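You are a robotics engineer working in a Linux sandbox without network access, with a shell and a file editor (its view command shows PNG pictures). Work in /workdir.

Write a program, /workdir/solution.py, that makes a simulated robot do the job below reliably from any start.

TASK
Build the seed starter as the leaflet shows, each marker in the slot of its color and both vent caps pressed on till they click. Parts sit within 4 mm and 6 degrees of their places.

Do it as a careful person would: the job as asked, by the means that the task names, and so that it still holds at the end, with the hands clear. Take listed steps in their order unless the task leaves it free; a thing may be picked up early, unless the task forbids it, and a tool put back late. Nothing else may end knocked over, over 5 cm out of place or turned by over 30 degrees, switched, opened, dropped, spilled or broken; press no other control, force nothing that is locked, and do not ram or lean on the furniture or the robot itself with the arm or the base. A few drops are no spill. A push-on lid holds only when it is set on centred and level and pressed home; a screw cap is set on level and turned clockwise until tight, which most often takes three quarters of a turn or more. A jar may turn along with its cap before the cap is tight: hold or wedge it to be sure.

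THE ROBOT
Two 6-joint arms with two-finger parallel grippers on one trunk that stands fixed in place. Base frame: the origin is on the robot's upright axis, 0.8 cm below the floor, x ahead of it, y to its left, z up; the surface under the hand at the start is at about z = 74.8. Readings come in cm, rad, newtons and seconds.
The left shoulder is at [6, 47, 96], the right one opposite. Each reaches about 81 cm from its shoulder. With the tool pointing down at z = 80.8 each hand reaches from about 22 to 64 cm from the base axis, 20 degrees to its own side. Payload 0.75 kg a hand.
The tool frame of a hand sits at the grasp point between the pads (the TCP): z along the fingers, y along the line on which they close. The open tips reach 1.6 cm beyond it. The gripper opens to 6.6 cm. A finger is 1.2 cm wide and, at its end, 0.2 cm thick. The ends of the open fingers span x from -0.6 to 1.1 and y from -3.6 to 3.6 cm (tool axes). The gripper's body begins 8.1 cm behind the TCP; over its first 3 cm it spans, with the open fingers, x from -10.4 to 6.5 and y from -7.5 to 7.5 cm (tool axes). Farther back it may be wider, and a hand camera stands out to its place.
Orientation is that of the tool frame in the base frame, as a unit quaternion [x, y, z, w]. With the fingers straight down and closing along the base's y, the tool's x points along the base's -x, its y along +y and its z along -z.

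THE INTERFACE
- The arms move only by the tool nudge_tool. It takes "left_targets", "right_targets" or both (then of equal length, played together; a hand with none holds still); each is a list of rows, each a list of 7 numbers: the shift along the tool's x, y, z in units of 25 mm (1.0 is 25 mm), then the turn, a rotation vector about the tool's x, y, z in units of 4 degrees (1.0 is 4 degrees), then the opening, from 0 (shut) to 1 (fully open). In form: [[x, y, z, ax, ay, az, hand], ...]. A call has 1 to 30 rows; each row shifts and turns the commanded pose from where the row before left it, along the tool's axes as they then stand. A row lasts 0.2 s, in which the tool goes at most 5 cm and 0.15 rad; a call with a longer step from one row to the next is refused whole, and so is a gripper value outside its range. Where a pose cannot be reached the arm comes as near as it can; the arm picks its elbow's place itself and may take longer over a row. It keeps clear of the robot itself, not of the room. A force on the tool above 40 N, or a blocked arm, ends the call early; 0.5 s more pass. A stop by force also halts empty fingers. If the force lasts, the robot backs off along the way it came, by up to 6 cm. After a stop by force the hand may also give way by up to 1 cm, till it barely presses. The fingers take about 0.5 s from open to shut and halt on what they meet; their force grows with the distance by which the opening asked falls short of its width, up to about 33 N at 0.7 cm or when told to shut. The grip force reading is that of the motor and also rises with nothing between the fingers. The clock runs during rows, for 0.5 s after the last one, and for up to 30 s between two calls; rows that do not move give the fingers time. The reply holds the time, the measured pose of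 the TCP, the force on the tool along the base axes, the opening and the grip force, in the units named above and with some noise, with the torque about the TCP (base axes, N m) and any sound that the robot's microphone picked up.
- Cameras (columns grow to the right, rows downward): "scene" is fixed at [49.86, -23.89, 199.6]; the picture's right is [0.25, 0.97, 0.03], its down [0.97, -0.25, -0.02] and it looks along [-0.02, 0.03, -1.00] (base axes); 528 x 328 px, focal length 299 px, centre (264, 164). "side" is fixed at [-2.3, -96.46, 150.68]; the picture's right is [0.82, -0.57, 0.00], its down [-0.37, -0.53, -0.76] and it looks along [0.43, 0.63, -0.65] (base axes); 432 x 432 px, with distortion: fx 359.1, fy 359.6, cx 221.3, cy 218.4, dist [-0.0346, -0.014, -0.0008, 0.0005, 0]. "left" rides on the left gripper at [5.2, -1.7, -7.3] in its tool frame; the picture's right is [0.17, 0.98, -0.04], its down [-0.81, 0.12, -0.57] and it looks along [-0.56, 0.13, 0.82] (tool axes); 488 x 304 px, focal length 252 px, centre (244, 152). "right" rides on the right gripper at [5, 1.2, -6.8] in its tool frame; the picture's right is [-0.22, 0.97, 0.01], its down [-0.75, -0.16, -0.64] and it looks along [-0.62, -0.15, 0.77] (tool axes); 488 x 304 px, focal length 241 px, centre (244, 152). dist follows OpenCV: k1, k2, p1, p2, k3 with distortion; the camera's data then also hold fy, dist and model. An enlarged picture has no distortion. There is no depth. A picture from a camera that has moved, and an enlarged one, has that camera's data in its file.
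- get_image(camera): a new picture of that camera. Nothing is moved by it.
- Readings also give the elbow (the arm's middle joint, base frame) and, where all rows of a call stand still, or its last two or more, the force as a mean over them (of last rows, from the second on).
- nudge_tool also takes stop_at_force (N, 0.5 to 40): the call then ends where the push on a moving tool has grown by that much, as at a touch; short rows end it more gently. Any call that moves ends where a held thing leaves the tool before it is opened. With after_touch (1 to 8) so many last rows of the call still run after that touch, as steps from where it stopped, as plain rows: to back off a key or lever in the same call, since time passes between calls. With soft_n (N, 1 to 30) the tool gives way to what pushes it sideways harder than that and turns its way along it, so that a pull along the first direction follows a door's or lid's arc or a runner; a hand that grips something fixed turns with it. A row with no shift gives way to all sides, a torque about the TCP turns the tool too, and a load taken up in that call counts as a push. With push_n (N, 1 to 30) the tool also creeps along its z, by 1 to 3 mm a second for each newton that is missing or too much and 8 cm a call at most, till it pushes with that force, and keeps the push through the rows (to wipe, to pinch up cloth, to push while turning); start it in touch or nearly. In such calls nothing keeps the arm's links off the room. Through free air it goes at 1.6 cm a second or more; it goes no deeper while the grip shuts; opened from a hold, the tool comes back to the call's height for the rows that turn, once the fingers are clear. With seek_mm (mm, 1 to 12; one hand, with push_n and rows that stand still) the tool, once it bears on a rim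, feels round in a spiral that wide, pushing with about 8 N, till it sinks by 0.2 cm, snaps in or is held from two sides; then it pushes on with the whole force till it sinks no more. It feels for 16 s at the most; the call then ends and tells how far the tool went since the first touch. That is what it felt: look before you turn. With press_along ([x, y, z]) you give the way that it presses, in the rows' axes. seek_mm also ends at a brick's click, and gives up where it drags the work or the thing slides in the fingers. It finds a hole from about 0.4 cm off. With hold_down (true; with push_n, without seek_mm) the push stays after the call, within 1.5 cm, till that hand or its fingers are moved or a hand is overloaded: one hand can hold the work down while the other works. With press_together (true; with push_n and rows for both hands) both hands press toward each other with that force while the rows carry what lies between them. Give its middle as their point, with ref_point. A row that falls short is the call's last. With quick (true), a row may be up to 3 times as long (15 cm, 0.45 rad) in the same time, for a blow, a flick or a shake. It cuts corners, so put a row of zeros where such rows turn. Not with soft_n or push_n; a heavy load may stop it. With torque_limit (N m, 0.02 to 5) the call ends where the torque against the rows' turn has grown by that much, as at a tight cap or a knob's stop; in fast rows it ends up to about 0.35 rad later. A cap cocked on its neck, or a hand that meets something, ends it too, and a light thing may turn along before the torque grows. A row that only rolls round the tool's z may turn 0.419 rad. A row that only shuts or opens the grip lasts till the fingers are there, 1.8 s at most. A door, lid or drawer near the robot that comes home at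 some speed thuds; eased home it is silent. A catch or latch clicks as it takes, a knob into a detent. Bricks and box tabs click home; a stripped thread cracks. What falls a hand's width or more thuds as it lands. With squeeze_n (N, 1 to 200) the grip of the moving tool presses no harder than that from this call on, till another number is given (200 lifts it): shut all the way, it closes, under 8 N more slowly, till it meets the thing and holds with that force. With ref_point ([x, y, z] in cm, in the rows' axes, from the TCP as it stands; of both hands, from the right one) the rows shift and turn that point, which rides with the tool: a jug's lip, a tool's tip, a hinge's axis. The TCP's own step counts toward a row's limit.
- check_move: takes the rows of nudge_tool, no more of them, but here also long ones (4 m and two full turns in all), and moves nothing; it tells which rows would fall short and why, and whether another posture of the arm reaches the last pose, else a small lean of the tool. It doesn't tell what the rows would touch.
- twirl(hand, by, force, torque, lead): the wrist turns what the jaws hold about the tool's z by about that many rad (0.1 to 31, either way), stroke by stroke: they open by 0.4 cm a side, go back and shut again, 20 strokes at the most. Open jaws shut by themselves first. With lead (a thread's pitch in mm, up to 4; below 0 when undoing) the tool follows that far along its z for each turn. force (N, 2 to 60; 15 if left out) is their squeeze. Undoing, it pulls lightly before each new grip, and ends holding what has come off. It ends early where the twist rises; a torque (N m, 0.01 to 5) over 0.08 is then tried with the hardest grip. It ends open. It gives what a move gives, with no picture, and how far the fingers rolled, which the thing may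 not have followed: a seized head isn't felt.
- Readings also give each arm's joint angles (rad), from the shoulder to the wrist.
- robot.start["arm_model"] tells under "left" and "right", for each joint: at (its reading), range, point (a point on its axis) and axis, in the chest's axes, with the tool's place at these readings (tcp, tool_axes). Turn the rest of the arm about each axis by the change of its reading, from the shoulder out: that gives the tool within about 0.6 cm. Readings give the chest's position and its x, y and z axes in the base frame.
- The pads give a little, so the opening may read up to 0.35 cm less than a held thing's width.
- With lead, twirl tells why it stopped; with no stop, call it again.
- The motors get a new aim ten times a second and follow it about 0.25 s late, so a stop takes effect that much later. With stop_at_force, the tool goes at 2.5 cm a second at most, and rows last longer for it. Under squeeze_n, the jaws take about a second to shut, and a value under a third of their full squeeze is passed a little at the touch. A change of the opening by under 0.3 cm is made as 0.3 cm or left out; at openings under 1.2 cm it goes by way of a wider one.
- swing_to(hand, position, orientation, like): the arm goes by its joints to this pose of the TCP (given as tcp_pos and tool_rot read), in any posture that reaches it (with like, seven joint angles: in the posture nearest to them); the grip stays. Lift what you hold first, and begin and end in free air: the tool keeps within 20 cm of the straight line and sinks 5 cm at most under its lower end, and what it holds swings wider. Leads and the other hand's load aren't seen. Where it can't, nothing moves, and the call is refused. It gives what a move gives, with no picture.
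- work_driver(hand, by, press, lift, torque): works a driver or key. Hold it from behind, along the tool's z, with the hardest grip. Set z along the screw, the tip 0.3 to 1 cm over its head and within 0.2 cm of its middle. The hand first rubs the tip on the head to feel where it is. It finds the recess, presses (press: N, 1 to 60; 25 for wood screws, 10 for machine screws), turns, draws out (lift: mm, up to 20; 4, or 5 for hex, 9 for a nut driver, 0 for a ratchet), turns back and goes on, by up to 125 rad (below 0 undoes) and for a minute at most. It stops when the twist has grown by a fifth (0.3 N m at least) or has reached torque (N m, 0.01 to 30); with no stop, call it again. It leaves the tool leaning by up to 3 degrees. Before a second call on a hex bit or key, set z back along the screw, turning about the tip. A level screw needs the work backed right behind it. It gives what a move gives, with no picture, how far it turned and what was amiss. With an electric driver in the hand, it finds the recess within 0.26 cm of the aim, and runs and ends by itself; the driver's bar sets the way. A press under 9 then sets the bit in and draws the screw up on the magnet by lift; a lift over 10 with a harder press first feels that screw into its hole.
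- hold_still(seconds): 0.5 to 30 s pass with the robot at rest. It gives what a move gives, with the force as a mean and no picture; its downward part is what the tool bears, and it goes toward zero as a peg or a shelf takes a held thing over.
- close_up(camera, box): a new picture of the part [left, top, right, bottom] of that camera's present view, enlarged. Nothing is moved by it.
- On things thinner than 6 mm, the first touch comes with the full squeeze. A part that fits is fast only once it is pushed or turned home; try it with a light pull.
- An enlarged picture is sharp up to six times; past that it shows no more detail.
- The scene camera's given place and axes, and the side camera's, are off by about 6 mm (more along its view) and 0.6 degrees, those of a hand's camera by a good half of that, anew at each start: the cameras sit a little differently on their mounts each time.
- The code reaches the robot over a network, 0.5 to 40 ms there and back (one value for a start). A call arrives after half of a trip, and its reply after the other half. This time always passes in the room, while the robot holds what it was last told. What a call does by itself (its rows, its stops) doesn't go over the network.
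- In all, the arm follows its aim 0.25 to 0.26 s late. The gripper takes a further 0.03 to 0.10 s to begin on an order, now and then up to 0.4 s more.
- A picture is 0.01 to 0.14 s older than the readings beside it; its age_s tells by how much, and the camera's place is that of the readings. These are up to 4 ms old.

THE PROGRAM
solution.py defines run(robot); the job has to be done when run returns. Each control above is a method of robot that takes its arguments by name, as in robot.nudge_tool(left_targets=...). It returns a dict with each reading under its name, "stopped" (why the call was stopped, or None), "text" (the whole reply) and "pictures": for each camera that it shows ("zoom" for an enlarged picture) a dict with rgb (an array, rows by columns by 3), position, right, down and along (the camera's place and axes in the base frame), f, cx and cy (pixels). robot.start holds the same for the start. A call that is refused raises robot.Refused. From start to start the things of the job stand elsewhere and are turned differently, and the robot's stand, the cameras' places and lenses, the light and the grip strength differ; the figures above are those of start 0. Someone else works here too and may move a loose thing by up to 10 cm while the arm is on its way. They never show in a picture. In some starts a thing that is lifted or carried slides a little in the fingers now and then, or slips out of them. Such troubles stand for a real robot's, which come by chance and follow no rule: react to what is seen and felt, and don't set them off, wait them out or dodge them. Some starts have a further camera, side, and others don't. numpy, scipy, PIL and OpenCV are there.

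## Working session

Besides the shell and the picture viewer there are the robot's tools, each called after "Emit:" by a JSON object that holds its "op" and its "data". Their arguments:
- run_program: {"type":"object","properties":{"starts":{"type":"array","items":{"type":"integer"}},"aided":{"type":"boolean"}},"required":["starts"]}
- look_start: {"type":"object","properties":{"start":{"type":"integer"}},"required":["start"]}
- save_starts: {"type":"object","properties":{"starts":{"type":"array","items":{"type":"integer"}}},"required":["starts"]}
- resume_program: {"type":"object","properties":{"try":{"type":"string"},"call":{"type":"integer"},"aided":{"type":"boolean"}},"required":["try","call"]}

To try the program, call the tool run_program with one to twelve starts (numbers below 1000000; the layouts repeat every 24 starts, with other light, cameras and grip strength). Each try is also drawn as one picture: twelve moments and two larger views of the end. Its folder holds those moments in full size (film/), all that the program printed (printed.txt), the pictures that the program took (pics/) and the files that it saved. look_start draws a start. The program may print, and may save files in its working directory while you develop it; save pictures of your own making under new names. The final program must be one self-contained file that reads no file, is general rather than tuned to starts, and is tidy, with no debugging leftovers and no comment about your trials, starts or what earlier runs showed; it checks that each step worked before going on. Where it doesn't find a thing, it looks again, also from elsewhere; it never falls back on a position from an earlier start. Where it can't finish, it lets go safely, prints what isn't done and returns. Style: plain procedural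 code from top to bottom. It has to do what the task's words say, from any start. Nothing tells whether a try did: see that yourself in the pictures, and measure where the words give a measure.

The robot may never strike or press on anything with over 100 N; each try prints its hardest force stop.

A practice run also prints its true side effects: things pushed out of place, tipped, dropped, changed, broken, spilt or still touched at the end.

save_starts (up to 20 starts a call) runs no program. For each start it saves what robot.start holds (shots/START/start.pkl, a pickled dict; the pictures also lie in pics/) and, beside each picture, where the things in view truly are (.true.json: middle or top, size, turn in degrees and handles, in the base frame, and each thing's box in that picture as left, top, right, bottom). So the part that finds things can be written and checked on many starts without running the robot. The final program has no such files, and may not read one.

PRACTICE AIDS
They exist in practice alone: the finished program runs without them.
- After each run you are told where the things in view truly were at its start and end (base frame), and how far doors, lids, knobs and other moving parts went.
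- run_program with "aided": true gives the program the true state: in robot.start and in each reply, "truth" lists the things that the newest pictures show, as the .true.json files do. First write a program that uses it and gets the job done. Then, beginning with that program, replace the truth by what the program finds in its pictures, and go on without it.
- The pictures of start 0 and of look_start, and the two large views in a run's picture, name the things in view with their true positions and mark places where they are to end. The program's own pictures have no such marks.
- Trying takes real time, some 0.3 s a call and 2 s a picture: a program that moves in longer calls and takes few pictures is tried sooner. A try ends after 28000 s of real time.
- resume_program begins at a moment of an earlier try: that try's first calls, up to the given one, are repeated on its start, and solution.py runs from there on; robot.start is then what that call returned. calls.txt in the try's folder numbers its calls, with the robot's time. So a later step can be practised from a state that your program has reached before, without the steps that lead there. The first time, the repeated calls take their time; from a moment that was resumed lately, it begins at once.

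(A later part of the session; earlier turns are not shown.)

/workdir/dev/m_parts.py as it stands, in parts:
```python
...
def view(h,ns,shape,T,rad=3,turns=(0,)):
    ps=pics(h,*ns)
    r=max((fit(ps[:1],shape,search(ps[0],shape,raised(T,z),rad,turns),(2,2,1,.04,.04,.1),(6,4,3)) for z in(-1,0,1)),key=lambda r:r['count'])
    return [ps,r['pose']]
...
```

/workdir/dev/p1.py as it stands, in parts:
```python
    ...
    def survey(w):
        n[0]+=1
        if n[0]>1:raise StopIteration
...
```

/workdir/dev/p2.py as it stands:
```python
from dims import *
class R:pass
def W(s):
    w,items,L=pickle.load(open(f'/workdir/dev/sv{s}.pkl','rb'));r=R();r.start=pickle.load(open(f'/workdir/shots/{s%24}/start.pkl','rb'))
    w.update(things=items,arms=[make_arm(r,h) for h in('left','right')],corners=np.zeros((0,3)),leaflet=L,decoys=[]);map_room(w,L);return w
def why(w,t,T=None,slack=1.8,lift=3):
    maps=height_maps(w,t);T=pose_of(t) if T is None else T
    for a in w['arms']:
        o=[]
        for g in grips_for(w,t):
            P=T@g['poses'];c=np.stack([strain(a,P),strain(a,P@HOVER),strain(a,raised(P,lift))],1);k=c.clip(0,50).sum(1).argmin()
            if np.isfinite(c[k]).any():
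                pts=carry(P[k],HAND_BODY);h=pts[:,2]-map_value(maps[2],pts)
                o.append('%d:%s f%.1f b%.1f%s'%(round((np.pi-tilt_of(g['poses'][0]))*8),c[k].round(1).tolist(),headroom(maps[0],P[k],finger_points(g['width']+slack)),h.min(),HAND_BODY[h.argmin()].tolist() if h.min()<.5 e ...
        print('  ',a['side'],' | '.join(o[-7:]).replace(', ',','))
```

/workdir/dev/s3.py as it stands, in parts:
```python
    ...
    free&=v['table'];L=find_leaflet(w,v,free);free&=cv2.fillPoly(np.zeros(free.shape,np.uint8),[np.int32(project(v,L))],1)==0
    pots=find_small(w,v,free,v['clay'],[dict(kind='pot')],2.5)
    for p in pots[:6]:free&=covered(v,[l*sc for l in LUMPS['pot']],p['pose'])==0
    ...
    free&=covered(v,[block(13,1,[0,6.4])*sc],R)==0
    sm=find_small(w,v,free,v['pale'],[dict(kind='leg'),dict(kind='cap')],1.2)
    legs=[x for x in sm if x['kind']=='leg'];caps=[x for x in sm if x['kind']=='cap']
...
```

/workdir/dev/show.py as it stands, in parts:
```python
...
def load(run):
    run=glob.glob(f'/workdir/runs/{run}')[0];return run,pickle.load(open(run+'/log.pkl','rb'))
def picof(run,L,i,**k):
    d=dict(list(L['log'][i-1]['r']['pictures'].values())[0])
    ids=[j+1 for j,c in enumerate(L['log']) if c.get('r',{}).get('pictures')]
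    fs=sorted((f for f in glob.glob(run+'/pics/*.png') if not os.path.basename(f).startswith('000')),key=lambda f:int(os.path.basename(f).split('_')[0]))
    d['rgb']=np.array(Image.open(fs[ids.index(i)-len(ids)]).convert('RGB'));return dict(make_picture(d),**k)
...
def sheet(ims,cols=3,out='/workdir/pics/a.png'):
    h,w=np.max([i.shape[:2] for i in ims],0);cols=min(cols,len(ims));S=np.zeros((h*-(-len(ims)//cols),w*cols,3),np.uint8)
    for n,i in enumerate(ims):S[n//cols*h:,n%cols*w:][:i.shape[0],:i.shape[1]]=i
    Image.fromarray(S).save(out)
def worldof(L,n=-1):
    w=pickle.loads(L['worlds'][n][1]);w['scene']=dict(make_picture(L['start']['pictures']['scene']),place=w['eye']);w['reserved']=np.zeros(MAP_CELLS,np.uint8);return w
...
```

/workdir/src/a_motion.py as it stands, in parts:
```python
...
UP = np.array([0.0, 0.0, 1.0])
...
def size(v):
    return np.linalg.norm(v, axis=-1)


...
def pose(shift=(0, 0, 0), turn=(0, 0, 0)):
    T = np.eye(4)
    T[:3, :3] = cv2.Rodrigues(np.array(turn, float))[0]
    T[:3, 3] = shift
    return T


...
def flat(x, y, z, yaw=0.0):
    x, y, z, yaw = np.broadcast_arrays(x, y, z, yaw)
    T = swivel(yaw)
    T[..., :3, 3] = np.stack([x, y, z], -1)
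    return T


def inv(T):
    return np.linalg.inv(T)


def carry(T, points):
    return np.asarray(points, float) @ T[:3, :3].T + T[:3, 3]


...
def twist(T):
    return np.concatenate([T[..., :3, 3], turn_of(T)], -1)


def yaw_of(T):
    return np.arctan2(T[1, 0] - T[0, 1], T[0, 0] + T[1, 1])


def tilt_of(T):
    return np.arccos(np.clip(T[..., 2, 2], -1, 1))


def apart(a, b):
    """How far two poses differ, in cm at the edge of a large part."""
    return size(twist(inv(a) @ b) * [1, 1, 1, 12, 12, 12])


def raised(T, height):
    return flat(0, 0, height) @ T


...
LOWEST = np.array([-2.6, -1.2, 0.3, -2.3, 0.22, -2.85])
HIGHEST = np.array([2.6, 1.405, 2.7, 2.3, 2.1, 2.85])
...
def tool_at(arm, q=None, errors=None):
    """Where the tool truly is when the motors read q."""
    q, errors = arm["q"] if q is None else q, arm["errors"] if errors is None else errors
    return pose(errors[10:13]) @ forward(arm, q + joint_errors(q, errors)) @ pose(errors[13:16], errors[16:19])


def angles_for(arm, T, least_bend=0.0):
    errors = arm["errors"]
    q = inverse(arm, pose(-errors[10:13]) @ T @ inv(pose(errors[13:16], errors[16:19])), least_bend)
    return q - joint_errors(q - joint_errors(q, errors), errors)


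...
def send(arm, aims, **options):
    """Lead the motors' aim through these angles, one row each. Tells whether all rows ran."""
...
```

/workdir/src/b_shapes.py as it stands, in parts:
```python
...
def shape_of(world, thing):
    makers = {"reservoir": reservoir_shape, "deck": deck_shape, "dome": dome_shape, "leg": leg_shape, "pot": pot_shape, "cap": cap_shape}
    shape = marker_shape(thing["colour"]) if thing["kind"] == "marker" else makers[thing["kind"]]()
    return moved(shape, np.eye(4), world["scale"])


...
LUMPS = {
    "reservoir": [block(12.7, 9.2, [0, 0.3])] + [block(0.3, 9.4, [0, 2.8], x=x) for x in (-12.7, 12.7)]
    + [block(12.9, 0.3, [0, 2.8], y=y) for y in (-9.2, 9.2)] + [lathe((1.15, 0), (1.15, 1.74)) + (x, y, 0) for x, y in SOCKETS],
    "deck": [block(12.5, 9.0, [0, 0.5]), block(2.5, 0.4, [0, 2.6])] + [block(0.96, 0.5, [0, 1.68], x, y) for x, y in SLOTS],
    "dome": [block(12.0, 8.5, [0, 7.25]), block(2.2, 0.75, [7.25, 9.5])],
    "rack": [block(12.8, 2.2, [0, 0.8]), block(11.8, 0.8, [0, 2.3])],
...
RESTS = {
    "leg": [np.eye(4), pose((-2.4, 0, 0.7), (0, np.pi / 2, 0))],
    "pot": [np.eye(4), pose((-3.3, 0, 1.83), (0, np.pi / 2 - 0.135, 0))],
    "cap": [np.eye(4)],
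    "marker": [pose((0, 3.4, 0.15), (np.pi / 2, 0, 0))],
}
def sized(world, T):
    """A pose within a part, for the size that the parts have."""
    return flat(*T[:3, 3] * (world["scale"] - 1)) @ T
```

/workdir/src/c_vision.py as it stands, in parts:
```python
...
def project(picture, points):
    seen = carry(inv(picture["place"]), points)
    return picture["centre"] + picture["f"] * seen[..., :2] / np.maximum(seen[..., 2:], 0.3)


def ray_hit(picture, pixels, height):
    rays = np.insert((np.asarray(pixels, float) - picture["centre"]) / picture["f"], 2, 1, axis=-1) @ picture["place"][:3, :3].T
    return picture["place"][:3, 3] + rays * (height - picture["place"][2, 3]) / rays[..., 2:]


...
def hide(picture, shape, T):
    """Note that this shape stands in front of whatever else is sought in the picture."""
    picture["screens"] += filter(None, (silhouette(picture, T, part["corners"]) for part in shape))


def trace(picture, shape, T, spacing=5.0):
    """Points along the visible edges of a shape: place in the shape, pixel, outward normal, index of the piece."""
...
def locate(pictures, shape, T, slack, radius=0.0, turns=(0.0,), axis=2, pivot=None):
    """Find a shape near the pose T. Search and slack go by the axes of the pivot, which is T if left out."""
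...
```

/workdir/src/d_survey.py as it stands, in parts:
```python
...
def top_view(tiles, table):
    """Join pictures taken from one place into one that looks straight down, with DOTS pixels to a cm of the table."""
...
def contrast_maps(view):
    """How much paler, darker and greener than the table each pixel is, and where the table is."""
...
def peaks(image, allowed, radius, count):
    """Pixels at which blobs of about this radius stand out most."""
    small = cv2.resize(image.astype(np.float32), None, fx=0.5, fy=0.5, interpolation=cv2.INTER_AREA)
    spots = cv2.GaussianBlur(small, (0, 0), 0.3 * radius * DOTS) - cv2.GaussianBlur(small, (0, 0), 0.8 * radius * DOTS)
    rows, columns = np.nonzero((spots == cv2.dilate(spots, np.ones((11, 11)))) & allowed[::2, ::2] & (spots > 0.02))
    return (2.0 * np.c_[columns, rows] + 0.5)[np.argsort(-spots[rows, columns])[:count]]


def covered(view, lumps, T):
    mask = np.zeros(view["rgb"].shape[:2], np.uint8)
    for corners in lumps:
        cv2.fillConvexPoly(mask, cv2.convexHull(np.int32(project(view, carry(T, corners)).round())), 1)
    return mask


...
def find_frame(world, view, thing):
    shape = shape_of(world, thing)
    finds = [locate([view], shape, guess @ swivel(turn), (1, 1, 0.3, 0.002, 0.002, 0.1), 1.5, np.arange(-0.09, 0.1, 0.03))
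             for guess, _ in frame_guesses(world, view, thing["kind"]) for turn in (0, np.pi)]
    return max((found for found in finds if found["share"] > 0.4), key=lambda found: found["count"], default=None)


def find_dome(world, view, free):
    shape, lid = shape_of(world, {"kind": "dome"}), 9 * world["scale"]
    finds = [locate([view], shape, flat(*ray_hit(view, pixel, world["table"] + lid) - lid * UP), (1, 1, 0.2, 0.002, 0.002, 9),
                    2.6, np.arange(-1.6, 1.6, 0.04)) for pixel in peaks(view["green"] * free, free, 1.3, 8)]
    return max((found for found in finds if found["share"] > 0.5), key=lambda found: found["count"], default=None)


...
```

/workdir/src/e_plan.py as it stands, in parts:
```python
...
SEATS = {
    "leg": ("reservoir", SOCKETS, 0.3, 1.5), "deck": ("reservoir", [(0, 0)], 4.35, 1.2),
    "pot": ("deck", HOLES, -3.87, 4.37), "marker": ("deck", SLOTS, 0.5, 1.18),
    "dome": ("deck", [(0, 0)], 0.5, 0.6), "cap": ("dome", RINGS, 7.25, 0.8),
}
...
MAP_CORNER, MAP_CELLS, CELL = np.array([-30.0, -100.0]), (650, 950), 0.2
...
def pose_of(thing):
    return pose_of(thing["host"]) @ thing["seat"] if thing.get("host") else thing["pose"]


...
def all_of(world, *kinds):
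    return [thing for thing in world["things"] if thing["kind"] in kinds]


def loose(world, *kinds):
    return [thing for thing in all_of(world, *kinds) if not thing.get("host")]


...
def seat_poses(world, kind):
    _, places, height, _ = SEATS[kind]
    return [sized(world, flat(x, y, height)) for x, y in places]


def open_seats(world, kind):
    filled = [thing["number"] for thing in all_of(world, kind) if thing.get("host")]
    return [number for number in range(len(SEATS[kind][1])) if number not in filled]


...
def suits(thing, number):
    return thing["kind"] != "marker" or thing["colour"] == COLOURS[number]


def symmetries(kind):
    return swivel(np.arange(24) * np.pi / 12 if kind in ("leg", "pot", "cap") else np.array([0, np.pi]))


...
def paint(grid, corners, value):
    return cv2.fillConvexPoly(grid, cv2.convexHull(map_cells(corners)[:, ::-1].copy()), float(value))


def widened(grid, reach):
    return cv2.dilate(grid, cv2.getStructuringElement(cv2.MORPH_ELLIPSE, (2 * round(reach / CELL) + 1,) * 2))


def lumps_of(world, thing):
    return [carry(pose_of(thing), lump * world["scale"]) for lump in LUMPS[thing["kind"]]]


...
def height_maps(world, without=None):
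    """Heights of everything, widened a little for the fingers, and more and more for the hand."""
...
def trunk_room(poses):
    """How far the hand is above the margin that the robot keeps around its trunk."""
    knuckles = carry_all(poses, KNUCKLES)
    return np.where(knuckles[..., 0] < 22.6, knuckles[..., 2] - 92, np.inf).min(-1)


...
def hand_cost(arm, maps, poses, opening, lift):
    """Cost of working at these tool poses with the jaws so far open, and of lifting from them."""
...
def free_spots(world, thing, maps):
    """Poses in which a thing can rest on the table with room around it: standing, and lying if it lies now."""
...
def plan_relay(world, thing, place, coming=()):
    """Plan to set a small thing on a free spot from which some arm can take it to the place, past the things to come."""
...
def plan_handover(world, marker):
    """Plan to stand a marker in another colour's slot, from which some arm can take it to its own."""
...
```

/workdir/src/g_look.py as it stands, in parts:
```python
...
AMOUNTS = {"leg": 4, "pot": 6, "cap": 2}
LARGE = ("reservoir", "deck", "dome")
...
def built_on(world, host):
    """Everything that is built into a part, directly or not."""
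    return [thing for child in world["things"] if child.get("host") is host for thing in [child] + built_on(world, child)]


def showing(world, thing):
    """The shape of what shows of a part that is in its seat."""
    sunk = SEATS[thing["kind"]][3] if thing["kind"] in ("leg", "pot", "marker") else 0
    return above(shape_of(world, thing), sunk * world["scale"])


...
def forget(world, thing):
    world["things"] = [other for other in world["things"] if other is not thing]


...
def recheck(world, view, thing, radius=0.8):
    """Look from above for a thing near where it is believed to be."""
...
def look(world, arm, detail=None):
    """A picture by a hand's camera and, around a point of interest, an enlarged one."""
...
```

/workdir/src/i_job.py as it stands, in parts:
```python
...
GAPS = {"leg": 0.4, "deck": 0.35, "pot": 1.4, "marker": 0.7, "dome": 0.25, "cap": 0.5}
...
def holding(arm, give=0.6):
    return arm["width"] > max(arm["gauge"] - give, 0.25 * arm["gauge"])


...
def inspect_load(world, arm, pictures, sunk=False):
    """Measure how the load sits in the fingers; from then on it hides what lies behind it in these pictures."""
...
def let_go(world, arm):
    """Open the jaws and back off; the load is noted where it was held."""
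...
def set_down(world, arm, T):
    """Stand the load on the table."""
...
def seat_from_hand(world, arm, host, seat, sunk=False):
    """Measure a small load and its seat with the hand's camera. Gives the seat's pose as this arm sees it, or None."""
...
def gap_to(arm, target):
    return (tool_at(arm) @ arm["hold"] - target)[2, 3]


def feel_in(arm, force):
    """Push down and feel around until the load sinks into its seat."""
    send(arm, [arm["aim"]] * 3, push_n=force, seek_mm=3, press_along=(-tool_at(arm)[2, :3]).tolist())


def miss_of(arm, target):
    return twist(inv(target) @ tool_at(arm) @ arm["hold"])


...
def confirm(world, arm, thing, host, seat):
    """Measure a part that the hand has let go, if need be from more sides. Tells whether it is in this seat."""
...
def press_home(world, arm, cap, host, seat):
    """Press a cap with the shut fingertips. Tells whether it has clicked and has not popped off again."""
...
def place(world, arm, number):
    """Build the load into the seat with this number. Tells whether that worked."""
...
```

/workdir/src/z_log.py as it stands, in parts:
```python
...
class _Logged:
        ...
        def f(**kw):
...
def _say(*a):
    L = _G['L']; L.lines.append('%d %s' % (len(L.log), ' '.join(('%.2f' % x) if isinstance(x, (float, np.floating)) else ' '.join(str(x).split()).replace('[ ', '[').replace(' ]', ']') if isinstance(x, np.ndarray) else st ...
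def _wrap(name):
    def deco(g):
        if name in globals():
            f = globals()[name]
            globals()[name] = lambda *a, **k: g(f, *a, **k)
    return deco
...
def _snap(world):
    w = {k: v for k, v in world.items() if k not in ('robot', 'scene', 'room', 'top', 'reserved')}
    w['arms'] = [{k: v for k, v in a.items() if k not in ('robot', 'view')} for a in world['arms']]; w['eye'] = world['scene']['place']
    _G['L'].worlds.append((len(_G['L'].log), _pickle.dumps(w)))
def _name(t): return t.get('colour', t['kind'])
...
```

```bash
cd /workdir && ./ed <<'E'
ed('b','"pink": ((255, 130, 220), 0.0)','"pink": ((255, 180, 245), 1.0)',
'''    "marker": [pose((0, 3.4, 0.15), (np.pi / 2, 0, 0))],
}''','''}
SLANTS = {"pot": [pose((-3.3 * np.sin(tilt), 0, tilt - 0.5), (0, tilt, 0)) for tilt in (0.35, 0.7, 1.05)]}''')
ed('d',
('def find_small','    kept, taken'),'''def find_fallen(world, view, thing):
    """Look for a large part around where it was lost; it may have come to rest at a slant on others."""
    T, shape, finds = thing["pose"], shape_of(world, thing), []
    for height, roll, pitch in itertools.product((0.5, 4.5), (-0.4, -0.2, 0, 0.2, 0.4), (-0.3, 0, 0.3)):
        pivot = flat(*T[:2, 3], world["table"] + height, yaw_of(T))
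        found = locate([view], shape, pivot @ pose(turn=(roll, pitch, 0)), (9, 9, 2, 0.15, 0.15, 1), 14, np.arange(-0.6, 0.61, 0.06), pivot=pivot)
        finds.append(locate([view], shape, found["pose"], (2, 2, 2, 0.15, 0.15, 0.1), 1.2, np.arange(-0.09, 0.1, 0.03)))
    return max((found for found in finds if found["share"] > 0.45), key=lambda found: found["count"], default=None)


def find_small(world, view, free, image, kinds, radius, perch=None):
    """Try each kind of thing, in each way that it can rest, on the blobs of an image: on the table, or at the height of a perch."""
    finds = []
    for pixel in np.vstack([peaks(image, free, share * radius, 5 if perch else 25) for share in (0.8, 0.45)]):
        if any(found["score"] > 0.5 and found["mask"][int(pixel[1]), int(pixel[0])] for found in finds):
            continue
        tries = []
        for kind in kinds:
            shape, slants = shape_of(world, {"kind": kind}), SLANTS.get(kind, []) if perch else []
            for rest in RESTS[kind] + slants:
                rest, lying = sized(world, rest), tilt_of(rest) > 0.1
                middle = carry(rest, LUMPS[kind][0])[:, 2].max() / 2
                spot = flat(*ray_hit(view, pixel, (perch or world["table"]) + middle))
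                slack = (1, 1, *((1.5, 0.15, 0.15) if slants else (0.05, 0.002, 0.002)), 9 if lying else 0.002)
                found = locate([view], shape, raised(spot, -middle) @ rest, slack, radius, np.arange(0, 6.2, 0.26) if lying else (0.0,), pivot=spot)
                inner = covered(view, [part["corners"] for part in shape], found["pose"])
                near = cv2.dilate(inner, np.ones((11, 11)))
                contrast = max(0.0, 0.05 + cv2.mean(image, inner)[0] - cv2.mean(image, near - inner)[0])
                on_table = 0.4 if perch else 0.1 + cv2.mean(view["plain"], cv2.dilate(near, np.ones((41, 41))) - near)[0]
                score = found["share"] * (contrast * on_table) ** 0.2 * (0.85 if lying and not perch else 1)
                tries.append({"kind": kind, "pose": found["pose"], "score": score, "mask": inner, "fallen": bool(perch)})
        finds.append(max(tries, key=lambda found: found["score"]))
''')
ed('e',
('def map_room','    trunk = '),'''def footprint(world):
    return np.vstack([lump for thing in world["things"] for lump in lumps_of(world, thing)])


def map_room(world, leaflet):
    """Heights of what is fixed. The hands stay near the robot and the part of the table on which things have stood."""
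    corners = np.vstack([world["corners"], footprint(world)])
''',
'''def strain(arm''','''def shortfall(arm, poses):
    """How far an arm stays from tool poses that it cannot take."""
    return apart(poses, tool_at(arm, np.clip(angles_for(arm, poses, LOWEST[2]), LOWEST, HIGHEST))) + np.clip(-trunk_room(poses), 0, None)


def strain(arm''',
'''    if thing["kind"] in LARGE:
        maps, grips''','''    if thing["kind"] in LARGE and thing["pose"][2, 3] < world["table"] + 0.8:
        maps, grips''',
'''plan_relay(world, thing, place) if thing["kind"] in AMOUNTS else plan_handover(world, thing)''',
'''plan_handover(world, thing) if thing["kind"] == "marker" else plan_relay(world, thing, place)''',
'20 * poses[..., 2, 1] ** 2','8 * poses[..., 2, 1] ** 2',
'thing["pose"][2, 3] > world["table"] + 3.5]','thing["pose"][2, 3] > world["table"] + 3.5 or thing.get("fallen")]')
ed('g',
('def survey_large','def survey_markers'),'''def survey_large(world, view):
    stack = [thing for thing in all_of(world, *LARGE) if thing.get("host") or built_on(world, thing)]
    for thing in loose(world, *LARGE):
        found = thing.get("fallen") and find_fallen(world, view, thing)
        if found:
            thing["pose"] = raised(found["pose"], max(0, world["table"] - lumps_of(world, found | {"kind": thing["kind"]})[0][:, 2].min()))
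            hide(view, shape_of(world, thing), thing["pose"])
        elif thing.get("fallen") or not (built_on(world, thing) or recheck(world, view, thing)):
            forget(world, thing)
    if stack:
        top = max(stack, key=lambda thing: LARGE.index(thing["kind"]))
        if not (recheck(world, view, top) or view["screens"]):
            recheck(world, view, top, 12)
    view["screens"] = []
    for kind in LARGE:
        if not all_of(world, kind):
            found = find_dome(world, view, uncovered(world, view)) if kind == "dome" else find_frame(world, view, {"kind": kind})
            if found:
                world["things"].append({"kind": kind, "pose": found["pose"]})


def find_strays(world, view, kinds, image, radius):
    """Look for small things in the open seats and on top of the large parts."""
    finds = []
    free = uncovered(world, view, [thing for thing in all_of(world, *AMOUNTS) if thing["kind"] != "leg"])
    for perch in all_of(world, *LARGE):
        if not any(thing["kind"] in LARGE for thing in built_on(world, perch)):
            lump = lumps_of(world, perch)[0]
            finds += find_small(world, view, (covered(view, [lump], np.eye(4)) > 0) & (free | (perch["kind"] == "dome")), image, kinds, radius, lump[:, 2].max())
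    for kind in kinds:
        for host, number in itertools.product(all_of(world, SEATS[kind][0]), open_seats(world, kind)):
            T = pose_of(host) @ seat_poses(world, kind)[number]
            if locate([view], showing(world, {"kind": kind})[kind == "pot":], T, (0.15, 0.15, 0.05, 0.002, 0.002, 0.002))["share"] > 0.65:
                finds = [found for found in finds if size((found["pose"] - T)[:2, 3]) > 2] + [{"kind": kind, "pose": T, "score": 0.7, "fallen": True}]
    return [found for found in finds if all(size((found["pose"] - pose_of(thing))[:3, 3]) > 1.5 for thing in all_of(world, found["kind"]))]


def survey_small(world, view, free, kinds, image, radius):
    """Look for missing things of these kinds. They may be hidden where they were; a place where a hand has looked in vain counts for less."""
    finds = []
    for thing in loose(world, *kinds):
        if thing.get("fallen") or not recheck(world, view, thing):
            forget(world, thing)
            hidden = cv2.mean(np.uint8(uncovered(world, view)), covered(view, lumps_of(world, thing), np.eye(4)))[0] < 0.75
            finds += [dict(thing, score=0.7)] * (hidden and not thing.get("fallen"))
    lacking = [kind for kind in kinds if len(all_of(world, kind)) < AMOUNTS[kind]]
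    if lacking:
        finds += find_small(world, view, free & uncovered(world, view), image, lacking, radius)
        finds += find_strays(world, view, set(lacking) & world["dropped"], image, radius) if set(lacking) & world["dropped"] else []
        finds.sort(key=lambda found: -found["score"] * 0.6 ** sum(size((found["pose"] - T)[:3, 3]) < 1.5 for T in world["vacant"]))
    for kind in lacking:
        world["things"] += [found for found in finds if found["kind"] == kind][:AMOUNTS[kind] - len(all_of(world, kind))]


''',
('    stack = [thing for thing in all_of(world, *LARGE) if thing.get("host") or built_on(world, thing)]\n    if stack:','    survey_large(world, view)'),'',
('def accounted','def uncovered'),'',
'''def uncovered(world, view):''','''def uncovered(world, view, things=None):''',
'''    for thing in world["things"]:
        mask |=''','''    for thing in world["things"] if things is None else things:
        mask |=''',
'uncovered(dict(world, things=others), view)','uncovered(world, view, others)',
'''    survey_small(world, view, free, ["pot"]''','''    free &= cv2.blur(np.float32(view["plain"]), (121, 121)) > 0.2
    survey_small(world, view, free, ["pot"]''')
ed('h','''    return bool(sightings)''','''    world["corners"] = footprint(world)
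    world["top"] = widened(paint(np.zeros(MAP_CELLS, np.uint8), world["corners"], 1), 0.6)
    return bool(sightings)''')
ed('i',
('    tilt = 0.06 if','    shape = showing'),'''    rise, tilt = (radius, radius / 10) if thing.get("fallen") else (0.3 if kind in LARGE else 0.12, 0.06 if kind == "marker" else 0.006)
    slack = (radius, radius, rise, tilt, tilt, 0.002 if round_one else 0.08)
''',
'round_one = kind in AMOUNTS and tilt_of(T) < 0.5','round_one = kind in AMOUNTS and tilt_of(T) < 0.2',
'radius, pivot=pose(T[:3, 3]))\n    if found["share"] > 0.45:\n        thing["pose"]','radius, pivot=pose(carry(T, (kind == "pot") * 4 * UP)))\n    if found["share"] > 0.45:\n        thing["pose"]',
'''    forget(world, thing)
    world["racked"]''','''    forget(world, thing)
    thing["fallen"] = False
    world["racked"]''',
'''lift).clip(0, 20) + strain(arm, poses).clip(0, 20)''','''lift).clip(0, 20) + 20 * shortfall(arm, poses)''',
'cost = strain(arm, options).clip(0, 20) / 4 +','cost = strain(arm, options).clip(0, 4) / 4 + shortfall(arm, options) +',
('    for attempt in range(0 if kind == "marker" else 3):','def lookout'),'''    for attempt in range(0 if kind == "marker" else 3):
        level = gap_to(arm, target)
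        if holding(arm) and not clicked(arm) and (level > GAPS[kind] or (kind, attempt) == ("dome", 0)):
            feel_in(arm, 10)
            _say('   felt', miss_of(arm, target), arm["force"].round())
            if gap_to(arm, target) > level - 0.15:
                break
    return clicked(arm) or gap_to(arm, target) < GAPS[kind]


''',
'def merit(','''def clicked(arm):
    return arm["sounds"][-1:] not in ([], ["pop"])


def merit(''',
'(force > 8 and arm["sounds"][-1:] not in ([], ["pop"]))','(force > 8 and clicked(arm))',
('        if not confirm(world, arm, cap, host, seat):','def place('),'''        if not confirm(world, arm, cap, host, seat) or clicked(arm):
            break
    return clicked(arm)


def note_fall(world, thing):
    thing["fallen"] = True
    world["dropped"].add(thing["kind"])


''',
('    if kind in LARGE:\n        inspect_load','def confirm'),'''    if kind in AMOUNTS:
        return True
    if kind in LARGE:
        inspect_load(world, arm, look(world, arm))
    else:
        target = seat_from_hand(world, arm, host, seat, sunk=True)
    _say('   seated', target is not None and miss_of(arm, target))
    return target is not None and gap_to(arm, target) < GAPS[kind] + 0.1 and size(miss_of(arm, target)[:2]) < (0.9 if kind in LARGE else 0.5)


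''',
'(3.5, -3.5, 0) if kind == "marker"','(5, -5, -2.5, 2.5) if kind == "marker"',
'''            done = confirm(world, arm, thing, host, seat) and (kind != "cap" or press_home(world, arm, thing, host, seat))
            if done and suits(thing, number):
                thing.update(host=host, seat=seat, number=number)
''','''            done = (confirm(world, arm, thing, host, seat) or clicked(arm)) and (kind != "cap" or press_home(world, arm, thing, host, seat))
            if not done:
                note_fall(world, thing)
            elif suits(thing, number):
                thing.update(host=host, seat=seat, number=number)
''',
('    if not holding(arm, np.inf):','def slide'),'''    if arm["load"] and holding(arm, np.inf):
        maps = height_maps(world)
        spots = free_spots(world, arm["load"], maps)
        poses = spots[:, None] @ symmetries(arm["load"]["kind"]) @ inv(arm["hold"])
        cost = hand_cost(arm, maps, poses, arm["gauge"] + 1.8, 3).min(1).clip(0, 20) + size((spots - tool_at(arm))[:, :2, 3]) / 30
        if len(spots) and set_down(world, arm, spots[cost.argmin()]):
            return
        if holding(arm, np.inf):
            send(arm, [angles_for(arm, raised(tool_at(arm), world["table"] + 2 - tool_at(arm)[2, 3]))], stop_at_force=12)
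    if arm["load"]:
        note_fall(world, let_go(world, arm))


''',
'''    if kind != "cap"''' if 0 else 'arm["sounds"][-1:] not in ([], ["pop"])\n\n\ndef merit','arm["sounds"][-1:] not in ([], ["pop"])\n\n\ndef merit')
ed('y','"vacant": []}','"vacant": [], "dropped": set()}')
ed('z','''@_wrap('send')
def _(f, arm, aims, **k):
''','''_DROPS = {}
@_wrap('send')
def _(f, arm, aims, **k):
    t = arm['load']
    if t and _DROPS.get(t['kind']) and len(aims) > 11 and _sys._getframe(3).f_code.co_name == 'cross_over' and not t.get('was') and arm['width'] > .4:
        t['was'] = 1
        if _DROPS[t['kind']].pop(0):
            n = int(np.random.default_rng().integers(5, len(aims) - 4)); f(arm, aims[:n]); _say('DROP', t['kind'], (tool_at(arm) @ arm['hold'])[:3, 3].round())
            arm['opening'] = min(6.6, arm['gauge'] + 1); f(arm, aims[n:n + 3]); arm['opening'] = 0; f(arm, [arm['aim']] * 4); return False
''',
'''_say('SURVEY', len(world['things']), *(new if old else []))''','''_say('SURVEY', len(world['things']), *(new if old else []), *['%s z%.1f t%.2f' % (_name(t), t['pose'][2, 3] - world['table'], tilt_of(t['pose'])) for t in world['things'] if t.get('fallen')])''')
E
grep -n "accounted" src/*.py; sed -i "s/elif w\[1\]=='NOT'/elif w[1]=='DROP':o.append('[DROP@%s]'%w[0])\n        elif w[1]=='NOT'/" s
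sed -i "s/k not in ('robot', 'scene', 'room', 'top', 'reserved')/k not in ('robot', 'scene', 'room', 'top')/" src/z_log.py
sed -i "s/world.update(w);map_room(world,None);return True/world.update(w);map_room(world,None);world['top']=widened(paint(np.zeros(MAP_CELLS,np.uint8),world['corners'],1),.6);return True/" mk
sed -i "s/map_room(w,L);return w/map_room(w,L);w['corners']=footprint(w);w['top']=widened(paint(np.zeros(MAP_CELLS,np.uint8),w['corners'],1),.6);return w/" dev/p2.py
sed -i "s/\[dict(kind='pot')\]/['pot']/; s/\[dict(kind='leg'),dict(kind='cap')\]/['leg','cap']/; s/^    pots=find/    free\&=cv2.blur(np.float32(v['plain']),(121,121))>.2\n    pots=find/" dev/s3.py
cat > dev/resurvey.py <<'E'
"""resurvey.py RUN CALL: repeats the survey that ended at this call, from the world before it"""
from show import *
import time
def view_at(run,L,w,call):
    ids=[];i=call
    while L['log'][i-1]['name']=='close_up':ids.insert(0,i);i-=1
    v=top_view([picof(run,L,i,place=w['eye']) for i in ids],w['table']);contrast_maps(v);return v
def drawworld(w,v,mid=None,half=220):
    im=v['rgb'].astype(np.uint8)
    for th in w['things']:
        if th['kind']!='rack' and not th.get('host'):
            for p in trace(v,shape_of(w,th),pose_of(th),4)[1]:cv2.circle(im,tuple(p.round().astype(int).tolist()),1,(255,0,255) if th.get('fallen') else (0,255,255),-1)
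    if mid is not None:
        u,x=project(v,mid).astype(int);im=np.pad(im,((half,half),(half,half),(0,0)))[x:x+2*half,u:u+2*half]
    return im
E
./mk; cd dev; python3 - <<'E'
from resurvey import *
run,L=load('031_start18');k=[n for n,_ in L['worlds']].index(257);w=worldof(L,k);w['dropped']={'deck'}
d=all_of(w,'deck')[0];d.update(fallen=True,pose=flat(53,9,82,yaw_of(d['pose'])-.1));print(np.degrees(yaw_of(d['pose'])))
v=view_at(run,L,w,278);t=time.time();survey(w,v);print(time.time()-t,len(w['things']),twist(d['pose']),tilt_of(d['pose']),w['table'])
sheet([drawworld(w,v,d['pose'][:3,3],300)])
E
```

```text
66.13653200690011
23.344036102294922 22 [59.124 15.141 77.437 -0.196  0.291  1.208] 0.3300558359288857 73.61298661884761
```

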